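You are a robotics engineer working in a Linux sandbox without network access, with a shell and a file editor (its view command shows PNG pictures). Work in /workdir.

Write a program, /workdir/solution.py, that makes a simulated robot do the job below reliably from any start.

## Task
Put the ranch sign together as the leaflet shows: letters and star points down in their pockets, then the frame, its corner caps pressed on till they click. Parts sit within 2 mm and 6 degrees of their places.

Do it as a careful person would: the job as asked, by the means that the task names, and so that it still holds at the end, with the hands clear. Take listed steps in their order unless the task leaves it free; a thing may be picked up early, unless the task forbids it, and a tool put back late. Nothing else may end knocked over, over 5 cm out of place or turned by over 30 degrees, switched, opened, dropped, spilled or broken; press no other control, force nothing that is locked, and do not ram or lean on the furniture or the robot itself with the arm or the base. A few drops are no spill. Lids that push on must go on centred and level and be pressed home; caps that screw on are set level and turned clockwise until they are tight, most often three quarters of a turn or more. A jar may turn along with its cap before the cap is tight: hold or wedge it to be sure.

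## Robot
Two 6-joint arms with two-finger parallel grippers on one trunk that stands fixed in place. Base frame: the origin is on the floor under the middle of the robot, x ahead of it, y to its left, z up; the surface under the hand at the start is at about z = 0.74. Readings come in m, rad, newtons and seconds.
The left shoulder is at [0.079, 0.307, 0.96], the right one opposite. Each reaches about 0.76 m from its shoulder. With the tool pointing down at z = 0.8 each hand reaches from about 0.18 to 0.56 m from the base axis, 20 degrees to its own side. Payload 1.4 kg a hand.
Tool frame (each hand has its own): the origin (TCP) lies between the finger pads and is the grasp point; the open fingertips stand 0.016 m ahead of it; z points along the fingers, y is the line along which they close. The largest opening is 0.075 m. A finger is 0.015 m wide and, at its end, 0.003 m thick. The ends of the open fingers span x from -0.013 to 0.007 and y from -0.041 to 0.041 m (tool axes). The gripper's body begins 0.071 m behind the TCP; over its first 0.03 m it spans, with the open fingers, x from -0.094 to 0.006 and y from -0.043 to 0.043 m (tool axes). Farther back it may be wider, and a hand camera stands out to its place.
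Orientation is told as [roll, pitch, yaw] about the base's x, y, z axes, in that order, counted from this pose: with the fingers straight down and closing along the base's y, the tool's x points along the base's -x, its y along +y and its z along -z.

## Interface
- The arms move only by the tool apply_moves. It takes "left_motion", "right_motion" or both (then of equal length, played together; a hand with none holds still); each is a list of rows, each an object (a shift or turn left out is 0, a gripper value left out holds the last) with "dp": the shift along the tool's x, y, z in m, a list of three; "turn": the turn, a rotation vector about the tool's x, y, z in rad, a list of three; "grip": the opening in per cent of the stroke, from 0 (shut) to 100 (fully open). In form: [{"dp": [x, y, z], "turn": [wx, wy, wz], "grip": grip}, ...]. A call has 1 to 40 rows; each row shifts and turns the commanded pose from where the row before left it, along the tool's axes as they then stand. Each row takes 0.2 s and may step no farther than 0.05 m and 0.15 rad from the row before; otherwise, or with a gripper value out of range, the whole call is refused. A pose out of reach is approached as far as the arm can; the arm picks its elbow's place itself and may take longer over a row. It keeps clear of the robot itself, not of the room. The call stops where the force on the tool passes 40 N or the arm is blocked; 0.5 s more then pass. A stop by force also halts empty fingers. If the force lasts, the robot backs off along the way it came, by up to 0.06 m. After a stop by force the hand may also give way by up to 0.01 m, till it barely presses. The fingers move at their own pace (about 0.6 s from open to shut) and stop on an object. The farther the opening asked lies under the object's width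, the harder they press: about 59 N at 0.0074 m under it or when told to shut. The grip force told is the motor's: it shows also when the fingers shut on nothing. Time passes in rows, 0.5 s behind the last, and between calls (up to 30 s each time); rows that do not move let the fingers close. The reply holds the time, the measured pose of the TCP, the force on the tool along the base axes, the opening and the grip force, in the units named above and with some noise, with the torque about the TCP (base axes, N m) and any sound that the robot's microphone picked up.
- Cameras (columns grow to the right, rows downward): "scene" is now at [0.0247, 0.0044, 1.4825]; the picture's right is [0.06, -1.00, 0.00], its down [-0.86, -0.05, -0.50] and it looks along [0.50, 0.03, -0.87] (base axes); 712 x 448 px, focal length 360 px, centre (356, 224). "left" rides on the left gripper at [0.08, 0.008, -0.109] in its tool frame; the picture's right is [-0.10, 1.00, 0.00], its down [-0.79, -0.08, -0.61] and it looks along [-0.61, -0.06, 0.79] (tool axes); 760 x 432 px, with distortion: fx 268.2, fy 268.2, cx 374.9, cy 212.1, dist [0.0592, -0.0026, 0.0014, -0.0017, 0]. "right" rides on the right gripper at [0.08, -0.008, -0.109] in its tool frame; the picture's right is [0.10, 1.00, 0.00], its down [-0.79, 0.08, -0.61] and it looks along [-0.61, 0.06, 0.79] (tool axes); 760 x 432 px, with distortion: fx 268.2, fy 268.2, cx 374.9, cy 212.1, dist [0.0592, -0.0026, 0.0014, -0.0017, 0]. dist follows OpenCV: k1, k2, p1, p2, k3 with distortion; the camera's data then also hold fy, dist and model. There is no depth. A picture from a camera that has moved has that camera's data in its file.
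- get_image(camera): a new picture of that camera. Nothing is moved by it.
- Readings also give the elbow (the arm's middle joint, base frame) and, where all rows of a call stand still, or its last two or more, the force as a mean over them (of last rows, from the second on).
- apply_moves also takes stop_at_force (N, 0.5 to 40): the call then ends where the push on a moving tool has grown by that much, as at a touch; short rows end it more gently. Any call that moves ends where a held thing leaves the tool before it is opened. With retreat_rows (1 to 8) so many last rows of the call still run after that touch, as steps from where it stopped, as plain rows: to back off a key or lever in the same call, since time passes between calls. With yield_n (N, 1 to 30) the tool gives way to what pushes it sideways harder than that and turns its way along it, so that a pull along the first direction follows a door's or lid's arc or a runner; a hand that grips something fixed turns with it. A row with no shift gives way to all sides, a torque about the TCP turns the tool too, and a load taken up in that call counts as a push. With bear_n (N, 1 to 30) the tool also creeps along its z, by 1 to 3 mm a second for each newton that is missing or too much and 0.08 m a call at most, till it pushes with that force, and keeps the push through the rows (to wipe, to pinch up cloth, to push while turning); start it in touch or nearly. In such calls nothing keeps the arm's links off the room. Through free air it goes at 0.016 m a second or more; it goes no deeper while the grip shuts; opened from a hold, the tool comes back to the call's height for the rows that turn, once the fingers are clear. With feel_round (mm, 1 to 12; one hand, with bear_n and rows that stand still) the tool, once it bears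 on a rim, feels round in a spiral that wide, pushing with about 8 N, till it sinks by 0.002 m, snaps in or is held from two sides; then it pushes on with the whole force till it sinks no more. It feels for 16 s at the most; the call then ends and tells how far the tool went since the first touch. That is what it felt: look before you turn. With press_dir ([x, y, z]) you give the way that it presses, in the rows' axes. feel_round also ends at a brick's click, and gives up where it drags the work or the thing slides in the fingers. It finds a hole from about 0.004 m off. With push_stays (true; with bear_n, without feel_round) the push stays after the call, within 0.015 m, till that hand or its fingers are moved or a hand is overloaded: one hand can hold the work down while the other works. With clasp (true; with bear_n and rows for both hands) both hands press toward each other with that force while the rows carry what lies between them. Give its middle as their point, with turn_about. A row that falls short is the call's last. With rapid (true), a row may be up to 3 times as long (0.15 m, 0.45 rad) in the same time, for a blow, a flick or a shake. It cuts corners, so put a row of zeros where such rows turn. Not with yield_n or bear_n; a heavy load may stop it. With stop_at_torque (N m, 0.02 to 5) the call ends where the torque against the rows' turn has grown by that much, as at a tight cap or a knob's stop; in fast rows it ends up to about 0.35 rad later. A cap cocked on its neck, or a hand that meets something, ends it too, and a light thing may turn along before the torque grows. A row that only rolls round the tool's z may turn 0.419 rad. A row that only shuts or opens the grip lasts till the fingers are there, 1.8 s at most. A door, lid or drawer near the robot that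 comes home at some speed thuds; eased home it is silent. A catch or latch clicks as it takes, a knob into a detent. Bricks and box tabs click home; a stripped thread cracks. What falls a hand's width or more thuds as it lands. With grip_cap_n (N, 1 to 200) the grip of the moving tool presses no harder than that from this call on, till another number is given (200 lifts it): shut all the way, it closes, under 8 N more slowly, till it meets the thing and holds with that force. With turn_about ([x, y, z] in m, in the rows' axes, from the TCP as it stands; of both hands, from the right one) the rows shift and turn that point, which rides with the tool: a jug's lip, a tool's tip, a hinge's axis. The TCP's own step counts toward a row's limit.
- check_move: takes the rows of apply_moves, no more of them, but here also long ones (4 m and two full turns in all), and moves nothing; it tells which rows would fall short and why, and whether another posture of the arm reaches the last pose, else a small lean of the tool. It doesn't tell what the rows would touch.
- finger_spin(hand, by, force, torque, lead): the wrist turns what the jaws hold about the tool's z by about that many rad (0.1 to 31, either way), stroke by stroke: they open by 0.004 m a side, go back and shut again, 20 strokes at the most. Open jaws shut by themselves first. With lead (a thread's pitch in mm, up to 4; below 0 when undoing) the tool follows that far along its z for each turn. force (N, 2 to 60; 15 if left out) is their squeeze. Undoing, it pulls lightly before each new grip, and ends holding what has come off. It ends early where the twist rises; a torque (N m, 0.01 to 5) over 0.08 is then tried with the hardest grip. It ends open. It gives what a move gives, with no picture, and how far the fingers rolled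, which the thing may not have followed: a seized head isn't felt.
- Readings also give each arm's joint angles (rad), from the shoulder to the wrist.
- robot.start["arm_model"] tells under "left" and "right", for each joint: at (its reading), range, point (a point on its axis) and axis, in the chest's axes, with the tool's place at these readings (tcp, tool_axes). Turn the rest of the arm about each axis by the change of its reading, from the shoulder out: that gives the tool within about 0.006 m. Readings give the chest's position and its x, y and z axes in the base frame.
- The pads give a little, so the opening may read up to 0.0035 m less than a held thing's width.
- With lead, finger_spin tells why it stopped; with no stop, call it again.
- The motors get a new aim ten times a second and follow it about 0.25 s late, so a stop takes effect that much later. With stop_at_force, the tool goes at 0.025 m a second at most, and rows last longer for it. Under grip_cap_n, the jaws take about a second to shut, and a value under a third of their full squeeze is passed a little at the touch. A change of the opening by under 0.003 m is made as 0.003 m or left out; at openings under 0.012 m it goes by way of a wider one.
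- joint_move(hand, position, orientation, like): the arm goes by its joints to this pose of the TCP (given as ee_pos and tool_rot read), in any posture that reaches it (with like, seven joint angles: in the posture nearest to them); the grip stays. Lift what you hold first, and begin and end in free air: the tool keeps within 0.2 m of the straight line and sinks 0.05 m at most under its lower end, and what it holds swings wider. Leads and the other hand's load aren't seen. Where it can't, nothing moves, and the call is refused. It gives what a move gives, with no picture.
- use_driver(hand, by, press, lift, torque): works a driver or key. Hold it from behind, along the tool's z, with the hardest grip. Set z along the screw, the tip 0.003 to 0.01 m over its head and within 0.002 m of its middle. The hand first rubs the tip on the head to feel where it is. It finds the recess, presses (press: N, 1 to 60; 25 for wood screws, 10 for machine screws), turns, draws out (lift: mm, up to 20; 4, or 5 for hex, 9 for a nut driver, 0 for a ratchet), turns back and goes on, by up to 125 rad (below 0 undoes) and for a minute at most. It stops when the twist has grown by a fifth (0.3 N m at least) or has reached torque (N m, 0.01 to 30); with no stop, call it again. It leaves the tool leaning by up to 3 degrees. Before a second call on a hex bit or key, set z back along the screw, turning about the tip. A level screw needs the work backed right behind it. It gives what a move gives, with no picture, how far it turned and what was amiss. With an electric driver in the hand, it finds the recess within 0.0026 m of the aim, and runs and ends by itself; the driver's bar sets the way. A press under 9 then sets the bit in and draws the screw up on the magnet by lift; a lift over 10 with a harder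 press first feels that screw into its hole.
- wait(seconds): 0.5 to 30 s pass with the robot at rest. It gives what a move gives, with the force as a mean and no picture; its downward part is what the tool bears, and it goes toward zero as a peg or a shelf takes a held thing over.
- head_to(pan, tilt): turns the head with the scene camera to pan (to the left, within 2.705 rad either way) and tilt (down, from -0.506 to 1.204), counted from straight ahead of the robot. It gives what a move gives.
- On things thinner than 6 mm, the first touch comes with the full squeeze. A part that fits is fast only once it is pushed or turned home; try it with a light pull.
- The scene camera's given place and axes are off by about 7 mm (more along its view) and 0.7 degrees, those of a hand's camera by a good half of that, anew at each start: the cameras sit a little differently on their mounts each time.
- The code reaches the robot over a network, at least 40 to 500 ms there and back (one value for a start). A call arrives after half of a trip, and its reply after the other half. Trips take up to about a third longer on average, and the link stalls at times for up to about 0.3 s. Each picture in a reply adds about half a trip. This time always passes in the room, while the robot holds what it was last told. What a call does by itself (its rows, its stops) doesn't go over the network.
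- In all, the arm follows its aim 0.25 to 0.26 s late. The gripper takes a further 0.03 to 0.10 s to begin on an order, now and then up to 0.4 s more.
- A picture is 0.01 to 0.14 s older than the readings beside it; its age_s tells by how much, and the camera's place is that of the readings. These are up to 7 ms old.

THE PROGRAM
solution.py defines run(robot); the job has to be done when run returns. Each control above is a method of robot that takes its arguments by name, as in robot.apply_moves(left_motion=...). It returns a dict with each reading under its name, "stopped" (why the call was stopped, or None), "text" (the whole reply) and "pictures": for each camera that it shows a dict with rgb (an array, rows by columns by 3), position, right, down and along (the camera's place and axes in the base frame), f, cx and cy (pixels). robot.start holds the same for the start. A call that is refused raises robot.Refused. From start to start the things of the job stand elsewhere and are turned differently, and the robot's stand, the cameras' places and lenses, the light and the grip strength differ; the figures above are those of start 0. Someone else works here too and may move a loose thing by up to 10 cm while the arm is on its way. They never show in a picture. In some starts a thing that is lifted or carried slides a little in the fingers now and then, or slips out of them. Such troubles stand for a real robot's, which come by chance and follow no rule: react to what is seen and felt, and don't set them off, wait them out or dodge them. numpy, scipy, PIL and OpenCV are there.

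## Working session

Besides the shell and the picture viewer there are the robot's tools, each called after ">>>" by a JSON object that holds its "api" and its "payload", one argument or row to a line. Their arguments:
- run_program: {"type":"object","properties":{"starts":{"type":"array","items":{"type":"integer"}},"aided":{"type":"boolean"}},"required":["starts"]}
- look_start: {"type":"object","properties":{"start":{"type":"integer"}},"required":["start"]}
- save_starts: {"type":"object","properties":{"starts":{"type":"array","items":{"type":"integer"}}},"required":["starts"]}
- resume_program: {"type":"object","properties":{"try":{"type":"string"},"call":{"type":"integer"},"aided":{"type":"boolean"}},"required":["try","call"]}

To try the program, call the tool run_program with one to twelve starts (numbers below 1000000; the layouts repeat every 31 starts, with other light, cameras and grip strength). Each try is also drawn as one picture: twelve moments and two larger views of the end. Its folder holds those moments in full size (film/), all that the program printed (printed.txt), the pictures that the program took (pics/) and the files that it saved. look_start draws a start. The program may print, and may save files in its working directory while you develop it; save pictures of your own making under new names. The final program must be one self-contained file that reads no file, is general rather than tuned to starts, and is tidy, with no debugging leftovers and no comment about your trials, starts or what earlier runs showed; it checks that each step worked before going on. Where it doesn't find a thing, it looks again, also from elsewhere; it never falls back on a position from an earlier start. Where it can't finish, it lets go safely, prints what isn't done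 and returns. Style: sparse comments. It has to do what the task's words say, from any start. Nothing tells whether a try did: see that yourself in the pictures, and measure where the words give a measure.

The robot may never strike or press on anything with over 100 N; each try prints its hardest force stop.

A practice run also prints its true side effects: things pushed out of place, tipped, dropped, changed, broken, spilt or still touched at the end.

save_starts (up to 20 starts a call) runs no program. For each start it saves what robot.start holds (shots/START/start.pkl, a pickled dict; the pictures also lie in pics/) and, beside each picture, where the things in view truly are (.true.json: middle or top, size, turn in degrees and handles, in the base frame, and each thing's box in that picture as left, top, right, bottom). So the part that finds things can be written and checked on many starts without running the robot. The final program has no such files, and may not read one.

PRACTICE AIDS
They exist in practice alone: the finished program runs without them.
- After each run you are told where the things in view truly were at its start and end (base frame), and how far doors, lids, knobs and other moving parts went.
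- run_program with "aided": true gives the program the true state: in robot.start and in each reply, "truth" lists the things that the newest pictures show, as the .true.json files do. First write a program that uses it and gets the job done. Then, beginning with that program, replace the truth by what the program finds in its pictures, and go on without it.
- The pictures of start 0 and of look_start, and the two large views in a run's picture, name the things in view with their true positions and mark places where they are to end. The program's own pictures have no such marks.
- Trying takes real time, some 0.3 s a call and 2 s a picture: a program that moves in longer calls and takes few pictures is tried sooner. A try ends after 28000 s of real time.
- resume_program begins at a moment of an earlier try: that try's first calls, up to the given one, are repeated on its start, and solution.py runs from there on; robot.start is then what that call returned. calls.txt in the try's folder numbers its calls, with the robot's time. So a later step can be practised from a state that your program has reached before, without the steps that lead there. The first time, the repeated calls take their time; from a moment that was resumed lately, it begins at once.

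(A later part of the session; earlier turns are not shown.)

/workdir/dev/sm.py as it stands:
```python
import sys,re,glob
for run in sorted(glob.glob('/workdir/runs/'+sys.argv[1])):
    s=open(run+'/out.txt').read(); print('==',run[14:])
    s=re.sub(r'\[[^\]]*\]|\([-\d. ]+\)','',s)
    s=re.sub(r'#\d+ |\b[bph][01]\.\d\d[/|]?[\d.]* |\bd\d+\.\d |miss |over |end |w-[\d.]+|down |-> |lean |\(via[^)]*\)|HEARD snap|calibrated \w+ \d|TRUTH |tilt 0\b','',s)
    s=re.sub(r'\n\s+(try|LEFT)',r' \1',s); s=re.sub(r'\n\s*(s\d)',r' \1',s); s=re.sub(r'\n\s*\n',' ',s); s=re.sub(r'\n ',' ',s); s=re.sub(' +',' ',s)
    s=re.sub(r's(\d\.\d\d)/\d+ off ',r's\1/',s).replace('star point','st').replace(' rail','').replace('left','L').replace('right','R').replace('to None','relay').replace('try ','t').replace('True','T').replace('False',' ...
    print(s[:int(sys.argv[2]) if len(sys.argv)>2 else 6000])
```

>>> {"api": "run_program", "payload": {
  "starts": [230,231,232,233,234,235,236,237]
}}

```text
start 230: the program ran to its end; ended at 851 s after 419 calls; force stops 0; side effects: none; picture: runs/042_start230/film.png
truly, at the start (base frame, m): wooden r letter middle [0.236, -0.293, 0.749], turned 59.0 degrees; wooden a letter middle [0.329, -0.244, 0.749], turned -71.0 degrees; wooden n letter middle [0.347, -0.432, 0.749], turned -73.0 degrees; wooden c letter middle [0.502, -0.392, 0.749], turned 34.0 degrees; wooden h letter middle [0.226, -0.416, 0.749], turned 179.0 degrees; star point middle [0.583, -0.411, 0.751], turned 113.0 degrees; star point middle [0.259, -0.2, 0.751], turned -22.0 degrees; star point middle [0.204, -0.085, 0.751], turned 47.0 degrees; star point middle [0.548, -0.24, 0.751], turned 171.0 degrees; star point middle [0.496, -0.172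, 0.751], turned 62.0 degrees; short frame rail middle [0.374, 0.279, 0.748], turned 177.0 degrees; long frame rail middle [0.448, 0.428, 0.748], turned 4.0 degrees; short frame rail middle [0.472, 0.349, 0.748], turned -4.0 degrees; long frame rail middle [0.513, 0.539, 0.748], turned -20.0 degrees; corner cap middle [0.389, -0.193, 0.748], turned 16.0 degrees; corner cap middle [0.305, -0.343, 0.748], turned -99.0 degrees
truly, at the end (base frame, m): wooden r letter middle [0.332, 0.151, 0.762], turned -90.0 degrees; wooden a letter middle [0.332, 0.1, 0.762], turned -90.0 degrees; wooden n letter middle [0.332, 0.049, 0.762], turned -90.0 degrees; wooden c letter middle [0.332, -0.002, 0.762], turned -90.0 degrees; wooden h letter middle [0.332, -0.053, 0.762], turned -90.0 degrees; star point middle [0.425, 0.077, 0.764], turned -18.0 degrees; star point middle [0.425, 0.022, 0.764], turned -162.0 degrees; star point middle [0.393, 0.067, 0.764], turned 54.0 degrees; star point middle [0.445, 0.049, 0.764], turned -90.0 degrees; star point middle [0.392, 0.032, 0.764], turned 126.0 degrees; short frame rail middle [0.386, 0.198, 0.766], turned -180.0 degrees; long frame rail middle [0.489, 0.049, 0.766], turned -90.0 degrees; short frame rail middle [0.386, -0.1, 0.766], turned 0.0 degrees; long frame rail middle [0.283, 0.05, 0.766], turned -90.0 degrees; corner cap middle [0.283, -0.1, 0.783], turned -54.0 degrees; corner cap middle [0.283, 0.198, 0.783], turned -88.0 degrees

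start 231: the program ran to its end; ended at 944 s after 441 calls; force stops 0; side effects: none; picture: runs/042_start231/film.png
truly, at the start (base frame, m): wooden r letter middle [0.352, -0.394, 0.749], turned 78.0 degrees; wooden a letter middle [0.473, -0.35, 0.749], turned 127.0 degrees; wooden n letter middle [0.525, -0.46, 0.749], turned -158.0 degrees; wooden c letter middle [0.308, -0.194, 0.749], turned -146.0 degrees; wooden h letter middle [0.259, -0.365, 0.749], turned 50.0 degrees; star point middle [0.619, -0.381, 0.751], turned 128.0 degrees; star point middle [0.652, -0.265, 0.751], turned 5.0 degrees; star point middle [0.498, -0.272, 0.751], turned -24.0 degrees; star point middle [0.249, -0.073, 0.751], turned 162.0 degrees; star point middle [0.356, -0.297, 0.751], turned -57.0 degrees; short frame rail middle [0.425, 0.274, 0.748], turned -8.0 degrees; long frame rail middle [0.439, 0.391, 0.748], turned 0.0 degrees; short frame rail middle [0.44, 0.338, 0.748], turned -4.0 degrees; long frame rail middle [0.436, 0.542, 0.748], turned -4.0 degrees; corner cap middle [0.438, -0.219, 0.748], turned -18.0 degrees; corner cap middle [0.564, -0.208, 0.748], turned 106.0 degrees
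truly, at the end (base frame, m): wooden r letter middle [0.381, 0.151, 0.762], turned -89.0 degrees; wooden a letter middle [0.381, 0.1, 0.762], turned -90.0 degrees; wooden n letter middle [0.382, 0.049, 0.762], turned -90.0 degrees; wooden c letter middle [0.381, -0.002, 0.762], turned -89.0 degrees; wooden h letter middle [0.381, -0.053, 0.762], turned 90.0 degrees; star point middle [0.474, 0.077, 0.764], turned -18.0 degrees; star point middle [0.442, 0.066, 0.764], turned 55.0 degrees; star point middle [0.474, 0.022, 0.764], turned -161.0 degrees; star point middle [0.442, 0.032, 0.764], turned 126.0 degrees; star point middle [0.494, 0.049, 0.764], turned -90.0 degrees; short frame rail middle [0.435, 0.198, 0.766], turned 0.0 degrees; long frame rail middle [0.332, 0.049, 0.766], turned -90.0 degrees; short frame rail middle [0.435, -0.1, 0.766], turned 0.0 degrees; long frame rail middle [0.538, 0.049, 0.766], turned -90.0 degrees; corner cap middle [0.332, -0.1, 0.783], turned -89.0 degrees; corner cap middle [0.538, -0.1, 0.783], turned -103.0 degrees

start 232: the program ran to its end; ended at 821 s after 412 calls; force stops 0; side effects: none; picture: runs/042_start232/film.png
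truly, at the start (base frame, m): wooden r letter middle [0.29, -0.252, 0.749], turned 82.0 degrees; wooden a letter middle [0.454, -0.345, 0.749], turned 54.0 degrees; wooden n letter middle [0.355, -0.414, 0.749], turned 47.0 degrees; wooden c letter middle [0.359, -0.535, 0.749], turned -172.0 degrees; wooden h letter middle [0.66, -0.381, 0.749], turned 18.0 degrees; star point middle [0.317, -0.329, 0.751], turned 144.0 degrees; star point middle [0.262, -0.174, 0.751], turned -135.0 degrees; star point middle [0.526, -0.415, 0.751], turned -133.0 degrees; star point middle [0.573, -0.3, 0.751], turned -156.0 degrees; star point middle [0.534, -0.537, 0.751], turned 18.0 degrees; short frame rail middle [0.416, 0.237, 0.748], turned 5.0 degrees; long frame rail middle [0.545, 0.358, 0.748], turned 9.0 degrees; short frame rail middle [0.399, 0.293, 0.748], turned 2.0 degrees; long frame rail middle [0.419, 0.488, 0.748], turned 23.0 degrees; corner cap middle [0.594, -0.467, 0.748], turned -55.0 degrees; corner cap middle [0.602, -0.145, 0.748], turned 155.0 degrees
truly, at the end (base frame, m): wooden r letter middle [0.381, 0.102, 0.762], turned -90.0 degrees; wooden a letter middle [0.381, 0.051, 0.762], turned -90.0 degrees; wooden n letter middle [0.381, 0.0, 0.762], turned 90.0 degrees; wooden c letter middle [0.381, -0.051, 0.762], turned -90.0 degrees; wooden h letter middle [0.381, -0.102, 0.762], turned 90.0 degrees; star point middle [0.441, -0.017, 0.764], turned 127.0 degrees; star point middle [0.442, 0.017, 0.764], turned 53.0 degrees; star point middle [0.473, -0.027, 0.764], turned -162.0 degrees; star point middle [0.474, 0.028, 0.764], turned -18.0 degrees; star point middle [0.494, 0.0, 0.764], turned -89.0 degrees; short frame rail middle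 [0.435, 0.149, 0.766], turned 0.0 degrees; long frame rail middle [0.332, 0.001, 0.766], turned -90.0 degrees; short frame rail middle [0.435, -0.149, 0.766], turned -180.0 degrees; long frame rail middle [0.538, 0.0, 0.766], turned -90.0 degrees; corner cap middle [0.538, 0.149, 0.783], turned -123.0 degrees; corner cap middle [0.332, 0.149, 0.783], turned -175.0 degrees

start 233: the program ran to its end; ended at 903 s after 451 calls; force stops 0; side effects: none; picture: runs/042_start233/film.png
truly, at the start (base frame, m): wooden r letter middle [0.317, -0.339, 0.749], turned -24.0 degrees; wooden a letter middle [0.574, -0.38, 0.749], turned 168.0 degrees; wooden n letter middle [0.339, -0.25, 0.749], turned -149.0 degrees; wooden c letter middle [0.549, -0.144, 0.749], turned -39.0 degrees; wooden h letter middle [0.442, -0.159, 0.749], turned -114.0 degrees; star point middle [0.508, -0.256, 0.751], turned -99.0 degrees; star point middle [0.501, -0.327, 0.751], turned -31.0 degrees; star point middle [0.417, -0.259, 0.751], turned 111.0 degrees; star point middle [0.249, 0.043, 0.751], turned -178.0 degrees; star point middle [0.294, -0.164, 0.751], turned 138.0 degrees; short frame rail middle [0.448, 0.325, 0.748], turned 4.0 degrees; long frame rail middle [0.458, 0.475, 0.748], turned -4.0 degrees; short frame rail middle [0.556, 0.384, 0.748], turned 4.0 degrees; long frame rail middle [0.436, 0.584, 0.748], turned -177.0 degrees; corner cap middle [0.627, -0.263, 0.748], turned -23.0 degrees; corner cap middle [0.448, -0.42, 0.748], turned 79.0 degrees
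truly, at the end (base frame, m): wooden r letter middle [0.381, 0.201, 0.762], turned -90.0 degrees; wooden a letter middle [0.381, 0.15, 0.762], turned -90.0 degrees; wooden n letter middle [0.381, 0.099, 0.762], turned -90.0 degrees; wooden c letter middle [0.381, 0.048, 0.762], turned -90.0 degrees; wooden h letter middle [0.381, -0.003, 0.762], turned -90.0 degrees; star point middle [0.474, 0.127, 0.764], turned -18.0 degrees; star point middle [0.442, 0.117, 0.764], turned 54.0 degrees; star point middle [0.494, 0.1, 0.764], turned -90.0 degrees; star point middle [0.442, 0.082, 0.764], turned 126.0 degrees; star point middle [0.474, 0.073, 0.764], turned -161.0 degrees; short frame rail middle [0.434, 0.249, 0.766], turned 0.0 degrees; long frame rail middle [0.332, 0.099, 0.766], turned -90.0 degrees; short frame rail middle [0.436, -0.05, 0.766], turned 0.0 degrees; long frame rail middle [0.538, 0.1, 0.766], turned 90.0 degrees; corner cap middle [0.333, -0.05, 0.783], turned -73.0 degrees; corner cap middle [0.539, -0.049, 0.783], turned 109.0 degrees

start 234: the program ran to its end; ended at 1093 s after 556 calls; force stops 0; side effects: none; picture: runs/042_start234/film.png
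truly, at the start (base frame, m): wooden r letter middle [0.413, -0.201, 0.749], turned -149.0 degrees; wooden a letter middle [0.524, -0.052, 0.749], turned -113.0 degrees; wooden n letter middle [0.314, -0.131, 0.749], turned 165.0 degrees; wooden c letter middle [0.306, 0.011, 0.749], turned 98.0 degrees; wooden h letter middle [0.565, -0.198, 0.749], turned -77.0 degrees; star point middle [0.43, -0.119, 0.751], turned 177.0 degrees; star point middle [0.381, -0.295, 0.751], turned -139.0 degrees; star point middle [0.31, -0.066, 0.751], turned -70.0 degrees; star point middle [0.376, -0.076, 0.751], turned -8.0 degrees; star point middle [0.725, 0.011, 0.751], turned -114.0 degrees; short frame rail middle [0.492, 0.476, 0.748], turned -175.0 degrees; long frame rail middle [0.555, 0.539, 0.748], turned -177.0 degrees; long frame rail middle [0.492, 0.596, 0.748], turned 3.0 degrees; corner cap middle [0.594, -0.04, 0.748], turned 39.0 degrees; corner cap middle [0.562, -0.309, 0.748], turned 82.0 degrees; corner cap middle [0.443, -0.322, 0.748], turned -40.0 degrees
truly, at the end (base frame, m): wooden r letter middle [0.431, 0.301, 0.762], turned -89.0 degrees; wooden a letter middle [0.431, 0.25, 0.762], turned -90.0 degrees; wooden n letter middle [0.431, 0.199, 0.762], turned -89.0 degrees; wooden c letter middle [0.431, 0.148, 0.762], turned -90.0 degrees; wooden h letter middle [0.431, 0.097, 0.762], turned -90.0 degrees; star point middle [0.544, 0.199, 0.764], turned -90.0 degrees; star point middle [0.525, 0.172, 0.764], turned -162.0 degrees; star point middle [0.492, 0.217, 0.764], turned 54.0 degrees; star point middle [0.525, 0.227, 0.764], turned -18.0 degrees; star point middle [0.492, 0.182, 0.764], turned 126.0 degrees; short frame rail middle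 [0.485, 0.05, 0.766], turned -180.0 degrees; long frame rail middle [0.382, 0.2, 0.766], turned 90.0 degrees; short frame rail middle [0.485, 0.349, 0.766], turned 0.0 degrees; long frame rail middle [0.589, 0.2, 0.766], turned -90.0 degrees; corner cap middle [0.383, 0.05, 0.783], turned -31.0 degrees; corner cap middle [0.588, 0.348, 0.783], turned -129.0 degrees

start 235: the program ran to its end; ended at 1082 s after 514 calls; force stops 0; side effects: none; picture: runs/042_start235/film.png
truly, at the start (base frame, m): wooden r letter middle [0.385, -0.327, 0.749], turned 11.0 degrees; wooden a letter middle [0.39, -0.083, 0.749], turned -76.0 degrees; wooden n letter middle [0.617, -0.349, 0.749], turned -33.0 degrees; wooden c letter middle [0.304, -0.051, 0.749], turned -106.0 degrees; wooden h letter middle [0.737, -0.19, 0.749], turned 139.0 degrees; star point middle [0.501, -0.23, 0.751], turned 90.0 degrees; star point middle [0.299, -0.127, 0.751], turned -147.0 degrees; star point middle [0.324, -0.242, 0.751], turned -82.0 degrees; star point middle [0.574, -0.164, 0.751], turned 72.0 degrees; star point middle [0.471, -0.388, 0.751], turned 36.0 degrees; short frame rail middle [0.492, 0.388, 0.748], turned 4.0 degrees; long frame rail middle [0.505, 0.646, 0.748], turned -168.0 degrees; short frame rail middle [0.495, 0.457, 0.748], turned 1.0 degrees; long frame rail middle [0.56, 0.535, 0.748], turned -11.0 degrees; corner cap middle [0.399, -0.188, 0.748], turned 100.0 degrees; corner cap middle [0.386, -0.14, 0.748], turned -153.0 degrees
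truly, at the end (base frame, m): wooden r letter middle [0.431, 0.251, 0.762], turned -90.0 degrees; wooden a letter middle [0.431, 0.2, 0.762], turned -90.0 degrees; wooden n letter middle [0.431, 0.15, 0.762], turned 90.0 degrees; wooden c letter middle [0.431, 0.098, 0.762], turned -89.0 degrees; wooden h letter middle [0.432, 0.047, 0.762], turned 90.0 degrees; star point middle [0.524, 0.122, 0.764], turned -162.0 degrees; star point middle [0.544, 0.149, 0.764], turned -90.0 degrees; star point middle [0.492, 0.133, 0.764], turned 125.0 degrees; star point middle [0.524, 0.177, 0.764], turned -17.0 degrees; star point middle [0.492, 0.166, 0.764], turned 53.0 degrees; short frame rail middle [0.485, 0.299, 0.766], turned 0.0 degrees; long frame rail middle [0.589, 0.149, 0.766], turned 90.0 degrees; short frame rail middle [0.485, 0.0, 0.766], turned 0.0 degrees; long frame rail middle [0.382, 0.15, 0.766], turned -90.0 degrees; corner cap middle [0.588, 0.298, 0.783], turned 110.0 degrees; corner cap middle [0.382, 0.298, 0.783], turned 168.0 degrees

start 236: the program ran to its end; ended at 1170 s after 518 calls; force stops 0; side effects: none; picture: runs/042_start236/film.png
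truly, at the start (base frame, m): wooden r letter middle [0.59, -0.415, 0.749], turned 103.0 degrees; wooden a letter middle [0.32, 0.049, 0.749], turned -20.0 degrees; wooden n letter middle [0.702, -0.354, 0.749], turned -173.0 degrees; wooden c letter middle [0.36, -0.239, 0.749], turned 168.0 degrees; wooden h letter middle [0.363, -0.323, 0.749], turned 145.0 degrees; star point middle [0.367, -0.422, 0.751], turned 29.0 degrees; star point middle [0.468, -0.246, 0.751], turned 94.0 degrees; star point middle [0.487, -0.526, 0.751], turned -82.0 degrees; star point middle [0.784, -0.192, 0.751], turned 7.0 degrees; star point middle [0.664, -0.483, 0.751], turned -84.0 degrees; short frame rail middle [0.422, 0.257, 0.748], turned -12.0 degrees; long frame rail middle [0.527, 0.361, 0.748], turned 0.0 degrees; short frame rail middle [0.6, 0.48, 0.748], turned -175.0 degrees; long frame rail middle [0.451, 0.409, 0.748], turned -1.0 degrees; corner cap middle [0.551, -0.234, 0.748], turned -173.0 degrees; corner cap middle [0.744, -0.286, 0.748], turned 175.0 degrees
truly, at the end (base frame, m): wooden r letter middle [0.431, 0.102, 0.762], turned -90.0 degrees; wooden a letter middle [0.431, 0.051, 0.762], turned -90.0 degrees; wooden n letter middle [0.431, 0.0, 0.762], turned -90.0 degrees; wooden c letter middle [0.431, -0.051, 0.762], turned -90.0 degrees; wooden h letter middle [0.43, -0.102, 0.762], turned 90.0 degrees; star point middle [0.492, 0.017, 0.764], turned 54.0 degrees; star point middle [0.491, -0.017, 0.764], turned 125.0 degrees; star point middle [0.543, 0.0, 0.764], turned -89.0 degrees; star point middle [0.773, -0.204, 0.754], turned -49.0 degrees; star point middle [0.523, -0.028, 0.764], turned -162.0 degrees; short frame rail middle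 [0.422, 0.257, 0.748], turned -12.0 degrees; long frame rail middle [0.527, 0.361, 0.748], turned 0.0 degrees; short frame rail middle [0.6, 0.48, 0.748], turned -175.0 degrees; long frame rail middle [0.451, 0.409, 0.748], turned -1.0 degrees; corner cap middle [0.551, -0.234, 0.748], turned -173.0 degrees; corner cap middle [0.744, -0.286, 0.748], turned 175.0 degrees
Not done. Still to be placed: star point x1, short rail x2, long rail x2, cap x4

start 237: the program ran to its end; ended at 1416 s after 700 calls; force stops 0; side effects: none; picture: runs/042_start237/film.png
truly, at the start (base frame, m): wooden r letter middle [0.327, -0.141, 0.749], turned 166.0 degrees; wooden a letter middle [0.346, -0.313, 0.749], turned 53.0 degrees; wooden n letter middle [0.305, 0.046, 0.749], turned -142.0 degrees; wooden c letter middle [0.348, -0.067, 0.749], turned 3.0 degrees; wooden h letter middle [0.324, -0.231, 0.749], turned -122.0 degrees; star point middle [0.522, -0.317, 0.751], turned 83.0 degrees; star point middle [0.461, -0.233, 0.751], turned 145.0 degrees; star point middle [0.68, -0.155, 0.751], turned -154.0 degrees; star point middle [0.72, -0.304, 0.751], turned -62.0 degrees; star point middle [0.415, -0.085, 0.751], turned -168.0 degrees; short frame rail middle [0.413, 0.394, 0.748], turned -176.0 degrees; long frame rail middle [0.484, 0.5, 0.748], turned 4.0 degrees; short frame rail middle [0.513, 0.443, 0.748], turned -2.0 degrees; long frame rail middle [0.572, 0.61, 0.748], turned 158.0 degrees; corner cap middle [0.516, -0.109, 0.748], turned 5.0 degrees; corner cap middle [0.659, 0.111, 0.748], turned 70.0 degrees
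truly, at the end (base frame, m): wooden r letter middle [0.431, 0.252, 0.762], turned -90.0 degrees; wooden a letter middle [0.431, 0.201, 0.762], turned -90.0 degrees; wooden n letter middle [0.432, 0.15, 0.762], turned -90.0 degrees; wooden c letter middle [0.432, 0.099, 0.762], turned -90.0 degrees; wooden h letter middle [0.431, 0.049, 0.762], turned -90.0 degrees; star point middle [0.525, 0.123, 0.764], turned -162.0 degrees; star point middle [0.492, 0.167, 0.764], turned 54.0 degrees; star point middle [0.524, 0.178, 0.764], turned -18.0 degrees; star point middle [0.492, 0.134, 0.764], turned 125.0 degrees; star point middle [0.544, 0.15, 0.764], turned -90.0 degrees; short frame rail middle [0.486, 0.3, 0.766], turned 180.0 degrees; long frame rail middle [0.382, 0.151, 0.766], turned -90.0 degrees; short frame rail middle [0.486, 0.001, 0.766], turned 0.0 degrees; long frame rail middle [0.589, 0.15, 0.766], turned 90.0 degrees; corner cap middle [0.589, 0.001, 0.783], turned 37.0 degrees; corner cap middle [0.383, 0.299, 0.783], turned 11.0 degrees
```

```bash
cd /workdir/dev; python sm.py '042_*' 200 | head -90; echo; grep -n -A200 "0.78" ../runs/042_start236/out.txt | head -0; tail -n +30 ../runs/042_start236/out.txt | cut -c1-300 | head -70
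```

```text
== 042_start230
look 18 2 T 
4 R R -30 to 0 t2 HOME s1.00/227 rise 0.2 LEFT T 
55 A R 0 to 0 t3 HOME s0.81/226 rise -0.0 LEFT T 
87 N R 0 to 0 t1 HOME s0.78/246 rise -0.1 LEFT T 
117 C R 0 relay 143 C R 0 to 0 t0 HOM
== 042_start231
look 18 3 T 
5 R R 28 to 0 t2 HOME s0.73/293 rise -0.1 LEFT T 
58 A R 0 to 0 t2 HOME s0.87/230 rise 0.0 LEFT T 
94 N R 10 to 0 t1 HOME s0.81/283 rise 0.2 LEFT T 
136 C R 0 to 0 t3 HOME s0.69/233 rise 
== 042_start232
look 18 2 T 
4 R R 20 to 0 t2 HOME s0.74/288 rise 0.1 LEFT T 
51 A R -15 to 0 t0 HOME s0.98/180 rise -1.1 LEFT T 
87 N R 0 to 0 t0 HOME s0.74/241 rise -0.6 LEFT T 
122 C R 0 to 0 t0 HOME s0.66/228 ris
== 042_start233
look 18 2 T 
4 R R 10 relay 48 R L 0 to 0 t0 HOME s0.76/290 rise 0.3 LEFT T 
98 A R 28 to 0 t3 HOME s0.91/253 rise -0.5 LEFT T 
136 N R 20 to 0 t1 HOME s0.85/302 rise -0.5 LEFT T 
165 C R 10 to 0 t3 H
== 042_start234
look 18 2 T 
4 R R 0 relay 41 R L 0 to 0 t0 HOME s0.79/283 rise -0.2 LEFT T 
86 A L 28 to 0 t0 HOME s0.95/261 rise -0.3 LEFT T 
114 N L 10 to 0 t0 HOME s0.84/289 rise -0.2 LEFT T 
146 C L 0 to 0 t0 HO
== 042_start235
look 18 2 T 
4 R R 0 relay 50 R L 0 to 0 t0 HOME s0.79/284 rise -0.3 LEFT T 
100 A L 10 to 0 t0 HOME s0.86/237 rise -0.3 LEFT T 
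133 N R 35 to 0 t1 HOME s0.95/274 rise -0.0 LEFT T 
171 C L 0 to 0 t0 H
== 042_start236
look 18 4 T 
5 R R 28 to 0 t2 HOME s0.78/310 rise 0.2 LEFT T 
55 A L 0 to 0 t0 HOME s0.78/218 rise 0.2 LEFT T 
106 N R 41 relay SLID 
138 N L 10 to 0 t0 HOME s0.81/287 rise 0.0 LEFT T 
175 C R 0 to 0 
== 042_start237
look 18 2 T 
4 R L 10 to 0 t0 HOME s0.86/318 rise -0.9 LEFT T 
48 A R 20 relay 89 A L 0 to 0 t0 HOME s0.90/233 rise -1.1 LEFT T 
124 N L 0 to 0 t0 HOME s0.79/258 rise -0.7 LEFT T 
150 C L 0 to 0 t0 HO

#153 b0.77/1068 d2.3 s0.66/156 rise 0.6   LEFT True 
322 star point right lean 41 to None #155 b0.00/0 p0.66/176 [-1. -5.7 -0.9] over [ 3.9 -2.1 8.1] #159 p0.23/55 [0. 0. 0.] miss [-0.7 0.8 -2.7] miss [-0.5 -1.2 -0.1] w-1.2 w-1.5 
(via 21 0 ) #165 b0.65/759 d0.9 h0.53|0.62 SLID [-1.7 0.3 4.3 -1.3 -0.5 -3.3]  [0. 0. 0. 0. 0. 0.] down [ 0.1 1. -0.3 0.3 -0. 0. ]
354 star point left lean 28 to 4 #172 b0.77/622 d1.8 p0.80/193 [ 0.8 -0.3 -2.8] over [-1. -0.7 -1.6] #175 p0.41/111 [ 0. -0. 0.1] miss [ 0.2 -0.7 -0.4] w-1.0 w-1.5 
  try 0 #180 b0.74/995 d3.0 h0.67|0.67 [-0. 0.2 -0.8 0.3 -0.5 0.3] end [-1. 0.9 0.1 0.4 0.3 -0.1] HOME
#185 b0.77/1141 d3.3 s0.57/119 rise 0.6   LEFT True 
390 star point right lean 28 to 0 #188 b0.88/447 d1.7 p0.67/162 [ 0.4 -0.4 1.1] over [-3. 0.1 -4.2] #191 p0.45/122 [-0.3 0.1 0. ] miss [-0.9 -0.1 -3.4] miss [ 0.4 -0.1 -0.1] w-1.2 w-1.5 
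  try 0 #197 b0.62/658 d0.4 h0.61|0.60 [-1. 0.2 1.1 0.1 0.2 0.4] end [-1.4 0. -0.8 0. 0.5 -0.2] HOME
#202 b0.72/868 d2.0 s0.71/147 rise 0.7   LEFT True 
429 DRAG star point right 66 [ 0.784 -0.181] [ 0. -8.2 22.8] (via 21 0 ) #204 b0.00/0 p0.72/193 [-2.8 -4.4 -8.3] #206 p0.52/129 [0.5 0.3 0.1] over [-0.211 -0.01 10.671] on [-0.854 -0.068 -3.153] #208 off [-51.797 -27.96 -22.221]
#210 look [0.481 0.009] 18 3 True [('star point', 0.89, True)]
454 EXAMINE star point [ 0.784 -0.183] #216 b0.00/0 r [(0.86, 0), (0.86, 0), (0.85, 0), (0.78, 0)] is 0 
459 DRAG star point right 66 [ 0.786 -0.18 ] [ 0.197 -2.256 21.806] #218 b0.00/0 p0.54/153 [-3.8 -5.3 -2.8] #220 p0.37/102 [0. 0. 0.] over [ 0.1 -0.062 10.654] on [ 0.047 -0.706 -2.815] #222 off [-51.715 -28.469 -21.641]
#224 look [0.481 0.009] 18 3 True [('star point', 0.58, True)]
484 EXAMINE star point [ 0.782 -0.195] #230 b0.00/0 r [(0.46, 4), (0.3, 0), (0.3, 0), (0.27, 6)] lean 0.40 3 is 4 
488 DRAG star point right 66 [ 0.78 -0.192] [ -8.293 -17.362 18.112] #232 b0.00/0 p0.04/8 [0. 0. 0.] p0.05/10 [0. 0. 0.] 
TROUBLE! the part isn't where it was
look [0.481 0.009] 18 3 True [('star point', 0.58, True)]
503 EXAMINE star point [ 0.782 -0.195] #237 b0.00/0 r [(0.32, 0), (0.3, 0), (0.28, 6), (0.27, 0)] lean 0.44 7 is 6 
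507 DRAG star point right 66 [ 0.778 -0.194] [-4.123 10.542 20.234] #239 b0.00/0 p0.20/40 [0. 0. 0.] p0.17/31 [0. 0. 0.] 
TROUBLE! the part isn't where it was
look [0.481 0.009] 18 3 True [('star point', 0.58, True)]
522 EXAMINE star point [ 0.782 -0.195] #244 b0.00/0 r [(0.36, 0), (0.32, 0), (0.27, 0), (0.27, 4)] lean 0.37 8 #246 b0.00/0 r [(0.33, 0), (0.31, 6), (0.31, 4), (0.29, 3)] lean 0.47 2 is 4 
531 DRAG star point right 66 [ 0.782 -0.192] [ 5.26 4.804 25.008] #248 b0.00/0 p0.16/34 [0. 0. 0.] p0.12/25 [0. 0. 0.] 
TROUBLE! the part isn't where it was
look [0.481 0.009] 18 3 True [('star point', 0.58, True)]
545 EXAMINE star point [ 0.782 -0.195] #253 b0.00/0 r [(0.44, 4), (0.37, 4), (0.33, 3), (0.32, 0)] lean 0.42 2 is 4 
550 DRAG star point right 66 [ 0.78 -0.192] [ -8.293 -17.362 18.112] #255 b0.00/0 p0.03/6 [0. 0. 0.] p0.03/5 [0. 0. 0.] 
TROUBLE! the part isn't where it was
look [0.481 0.009] 18 3 True [('star point', 0.58, True)]
564 EXAMINE star point [ 0.782 -0.195] #260 b0.00/0 r [(0.32, 3), (0.29, 0), (0.27, 0), (0.26, 3)] lean 0.47 10 is 0 
569 DRAG star point right 63 [ 0.778 -0.184] [ 0.131 -4.237 22.137] (via 21 0 ) #262 b0.00/0 p0.08/19 [0. 0. 0.] p0.09/22 [0. 0. 0.] 
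TROUBLE! the part isn't where it was
look [0.481 0.009] 18 3 True [('star point', 0.58, True)]
583 EXAMINE star point [ 0.782 -0.195] #267 b0.00/0 r [(0.3, 0), (0.27, 4), (0.26, 6), (0.25, 3)] lean 0.42 9 #269 b0.00/0 r [(0.35, 3), (0.32, 0), (0.31, 4), (0.3, 0)] lean 0.38 22 RULED OUT 
look [0.481 0.009] 17 4 True []
#274 b0.73/838 d2.4 search []
#276 b0.83/687 d3.5 search []
#278 b0.86/613 d0.5 search []
#281 b0.79/905 d1.3 search []
#283 b0.88/680 d1.7 search []
#285 b0.88/633 d1.1 search []
look [0.481 0.009] 18 3 True [('star point', 0.58, True)]
633 EXAMINE star point [ 0.78 -0.193] #290 b0.00/0 r [(0.34, 0), (0.31, 3), (0.31, 3), (0.28, 0)] lean 0.34 8 #292 b0.00/0 r [(0.35, 3), (0.34, 3), (0.34, 0), (0.33, 0)] lean 0.42 10 RULED OUT 
look [0.481 0.009] 17 4 True []
#297 b0.77/887 d2.0 search []
#299 b0.79/673 d2.6 search []
#301 b0.84/596 d0.6 search []
#304 b0.78/884 d1.4 search []
#306 b0.88/689 d1.4 search []
#308 b0.88/638 d1.1 search []
look [0.481 0.009] 18 3 True [('star point', 0.58, True)]
684 EXAMINE star point [ 0.782 -0.195] #313 b0.00/0 r [(0.34, 0), (0.27, 0), (0.26, 3), (0.25, 6)] lean 0.37 13 #315 b0.00/0 r [(0.33, 3), (0.29, 0), (0.29, 0), (0.27, 0)] lean 0.33 20 RULED OUT 
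look [0.481 0.009] 17 4 True []
#320 b0.74/846 d1.6 search []
#322 b0.82/688 d2.2 search []
#324 b0.83/589 d0.5 search []
#327 b0.81/929 d1.2 search []
#329 b0.89/694 d0.4 search []
#331 b0.87/628 d0.5 search []
look [0.481 0.009] 18 3 True [('star point', 0.58, True)]
734 EXAMINE star point [ 0.782 -0.195] #336 b0.00/0 r [(0.41, 4), (0.3, 0), (0.3, 3), (0.29, 0)] lean 0.39 6 #338 b0.00/0 r [(0.34, 0), (0.3, 6), (0.28, 3), (0.28, 0)] lean 0.37 15 RULED OUT 
look [0.481 0.009] 17 4 True []
#343 b0.75/858 d1.6 search []
#345 b0.83/672 d2.1 search []
#347 b0.83/585 d0.7 search []
#350 b0.81/934 d1.3 search []
#352 b0.89/673 d0.9 search []
#354 b0.85/604 d0.7 search []
look [0.481 0.009] 18 3 True [('star point', 0.58, True)]
```

```bash
cd /workdir/dev; sed -n 260,400p ../src/h_plan.py; python rp.py "[('042_start236',[204,206,208,210,220,222,224,230])]" "n=2,scale=.85,board=False"
```

```text
    def relay(self):
        """The cheapest start of a route by way of one or two spots: (cost, hold, spot's pose)."""
        poses, unhandy = self.spots()
        cost = self.costs(poses) + unhandy / 2
        checked, copies = np.zeros(cost.shape, bool), round(2 * np.pi / self.kind.period) if self.kind.period else self.YAWS
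        first = self.own + self.taking.min(1) + self.RELAY

        def onward(rest):
            best = (cost + (self.own + rest)[:, None, None]).min(0)
            return np.tile(best.reshape(len(poses), copies, -1).min(1), copies)

        for _ in range(30):
            twice = (cost + onward(self.placing)).min((1, 2)) + 2 * self.RELAY
            total = cost + onward(np.minimum(self.placing, twice)) + first[:, None, None]
            h, spot, yaw = np.unravel_index(total.argmin(), total.shape)
            if checked[h, spot, yaw] or not np.isfinite(total[h, spot, yaw]):
                break
            hs, yaws = np.nonzero(np.isfinite(cost[:, spot]))
            cost[hs, spot, yaws] += crowding(room(self.blocks, poses[spot, yaws] @ self.tools[hs], self.widths[hs] + 0.008))
            checked[:, spot] = True
        return total[h, spot, yaw] if checked[h, spot, yaw] else np.inf, h, poses[spot, yaw]

    def move(self, hold, *end):
        return Move(self.part, *self.holds[hold], *self.starts[self.taking[hold].argmin()], *end)

    def best(self):
        self.total = 0  #DEV
        if self.kind in TUMBLED:
            way = self.refuge(self.own + self.taking.min(1), rolled(self.kind))
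            return way and self.move(*way)
        if not np.isfinite(self.taking.min() + self.placing.min()):
            return None
        direct = self.own + self.taking.min(1) + self.placing
        h = direct.argmin()
        self.total = direct[h]  #DEV
        if direct[h] > (self.own + self.taking.min(1)).min() + (self.own + self.placing).min() + self.RELAY + 0.3:
            cost, hold, spot = self.relay()
            if cost < direct[h]:
                self.total = cost  #DEV
                return self.move(hold, spot)
        if not np.isfinite(direct[h]):
            return None
        k = self.entering[h].min(1).argmin()
        costs = self.entering[h, k]
        entries = [ENTRIES[self.kind][e] for e in np.argsort(costs) if costs[e] < costs.min() + 0.6]
        place, end = self.ends[k]
        return self.move(h, end, place, entries)


def hidden(blocks, arm, T, point):
    """Whether something tall stands between the hand's camera and a point."""
    X = np.linspace((T @ arm.body.lens)[:3, 3], point, 16)
    return any(block.gap(X).min() < 0.004 for block in blocks if block.top > CEILING)


class Drag:
    """A stroke that draws a part along, with the back of a shut fingertip laid over its far edge."""

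    WEDGE = 9.4 * DEG

    def __init__(self, part, arm, heading, length, lean, side, beyond):
        self.part, self.arm, self.out, self.stroke = part, arm, rz(heading)[:, 0], shift(*-length * rz(heading)[:, 0])
        kind, slope = part.kind, np.tan(np.pi / 2 - lean - self.WEDGE)
        ridges = np.linspace(*kind.shape.V[kind.shape.edges[:, :2].T], 17).reshape(-1, 3)
        ahead, aside, up = ((ridges - kind.hub) @ part.T[:3, :3].T @ rz(heading)).T
        k = np.argmax(up + slope * ahead - 0.08 * np.abs(aside))
        self.touch, self.point = ridges[k], np.array([-1.4, 2.8 * side, 15.5]) * MM
        self.hand = tool(beyond * (self.out - (0, 0, slope)), heading + side * np.pi / 2, 0, -side * lean) @ shift(*-self.point)
        bearing = self.touch - np.outer((0.4, 0.5, 0.6, 0.75), up[k] * self.out @ part.T[:3, :3])
        tips = (Block(kind.outline, 0).beside(bearing) > 0).sum()
        self.cost = (lean / (35 * DEG)) ** 2 + (aside[k] / 0.008) ** 2 + 2 * tips + 600 * (0.006 - beyond)

    @property
    def start(self):
        return shift(*apply(self.part.T, self.touch)) @ self.hand


def best_drag(bench, arms, part):
    """The stroke that best brings a part within reach and into the open, or None."""
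    blocks, ways, middle = bench.blocks(part), [], part.T[:3, 3]
    rim, table = np.insert(rim_of(part.kind), 2, 0.002, 1), Block(outline_at(TABLE, bench.board), 0)
    for heading, length in product(np.arange(0, 360, 10) * DEG, (0.05, 0.028)):
        path = np.array([shift(*-s * rz(heading)[:, 0]) for s in np.linspace(0, length, 5)])
        X = np.array([apply(T @ part.T, rim) for T in path])
        gaps = np.min([block.gap(X).min(1) for block in blocks if block.top > middle[2]], 0)
        if gaps.min() < min(gaps[0], 0.002) - MM or table.beside(X[-1]).max() > -0.01:
            continue
        if len({bench.floor(apply(T, middle)) for T in path}) > 1:
            continue
        for arm in arms:
            way = (middle - arm.body.shoulder)[:2]
            if way @ rz(heading)[:2, 0] < norm(way) - max(2 * (0.78 - norm(way)), 0.1):
                continue
            far = norm((apply(path[-1], middle) - arm.body.shoulder)[:2])
            cost = 3 * max(1 - gaps[-1] / 0.025, 0) ** 2 + 100 * max(far - 0.5, 0) + 20 * (0.05 - length)
            for lean, side, beyond in product(np.array([30, 40, 47, 52, 56, 60, 63, 66]) * DEG, (-1, 1), (0.006, 0.0035)):
                drag = Drag(part, arm, heading, length, lean, side, beyond)
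                effort = strain(arm, path @ drag.start, 0.001).max()
                if np.isfinite(effort):
                    ways.append((cost + effort + drag.cost + crowding(room(blocks, path @ drag.start, 0).min())
                                 + 2 * hidden(blocks, arm, drag.start, middle), drag))
    cost, drag = min(ways, key=lambda way: way[0], default=(np.inf, None))
    return drag if np.isfinite(cost) else None


def best_press(bench, arms, part):
    """An arm and a way to set its shut fingertips on a rail's higher end, or None."""
    x, blocks, ways = np.sign(part.T[2, 0]) * (part.kind.radius / MM - 40), bench.blocks(part), []
    for arm, heading, lean in product(arms, range(0, 360, 30), (0, 10, 20, 30, 40)):
        press = Grasp(x, 0, heading, 0, 0, 16, 17, lean)
        T = part.T @ press.T
        ways.append((press.cost + strain(arm, T) + crowding(room(blocks, T[None], 0)[0]), arm, press))
    cost, *way = min(ways, key=lambda way: way[0])
    return way if np.isfinite(cost) else None


def viewpoint(bench, arms, busy, point, used=()):
    """An arm and a tool pose from which its camera looks aslant at a point, not from the sides used before."""
    ways, blocks = [], bench.blocks()
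    for arm, turn, lean, back in product(arms, (0, 0.8, -0.8), (0, 20, 35, 45, 55), (0.075, 0.125)):
        way = point - arm.body.shoulder
        T = tool(point, np.arctan2(way[1], way[0]) + turn, lean * DEG) @ shift(0.02, 0, -back)
        cost = strain(arm, T) + crowding(room(blocks, T[None], STROKE)[0] - 0.01) + 4 * hidden(blocks, arm, T, point)
        cost += abs(turn) + abs(lean - 20) / 30 + 25 * back + 3 * (arm is not busy)
        ways.append((cost + 4 * any(norm(to_vec(inv(T) @ U)[3:]) < 0.6 for U in used), arm, T))
    cost, arm, T = min(ways, key=lambda way: way[0])
    if not np.isfinite(cost):
        raise Trouble("no hand gets a view of the part")
    return arm, T
```

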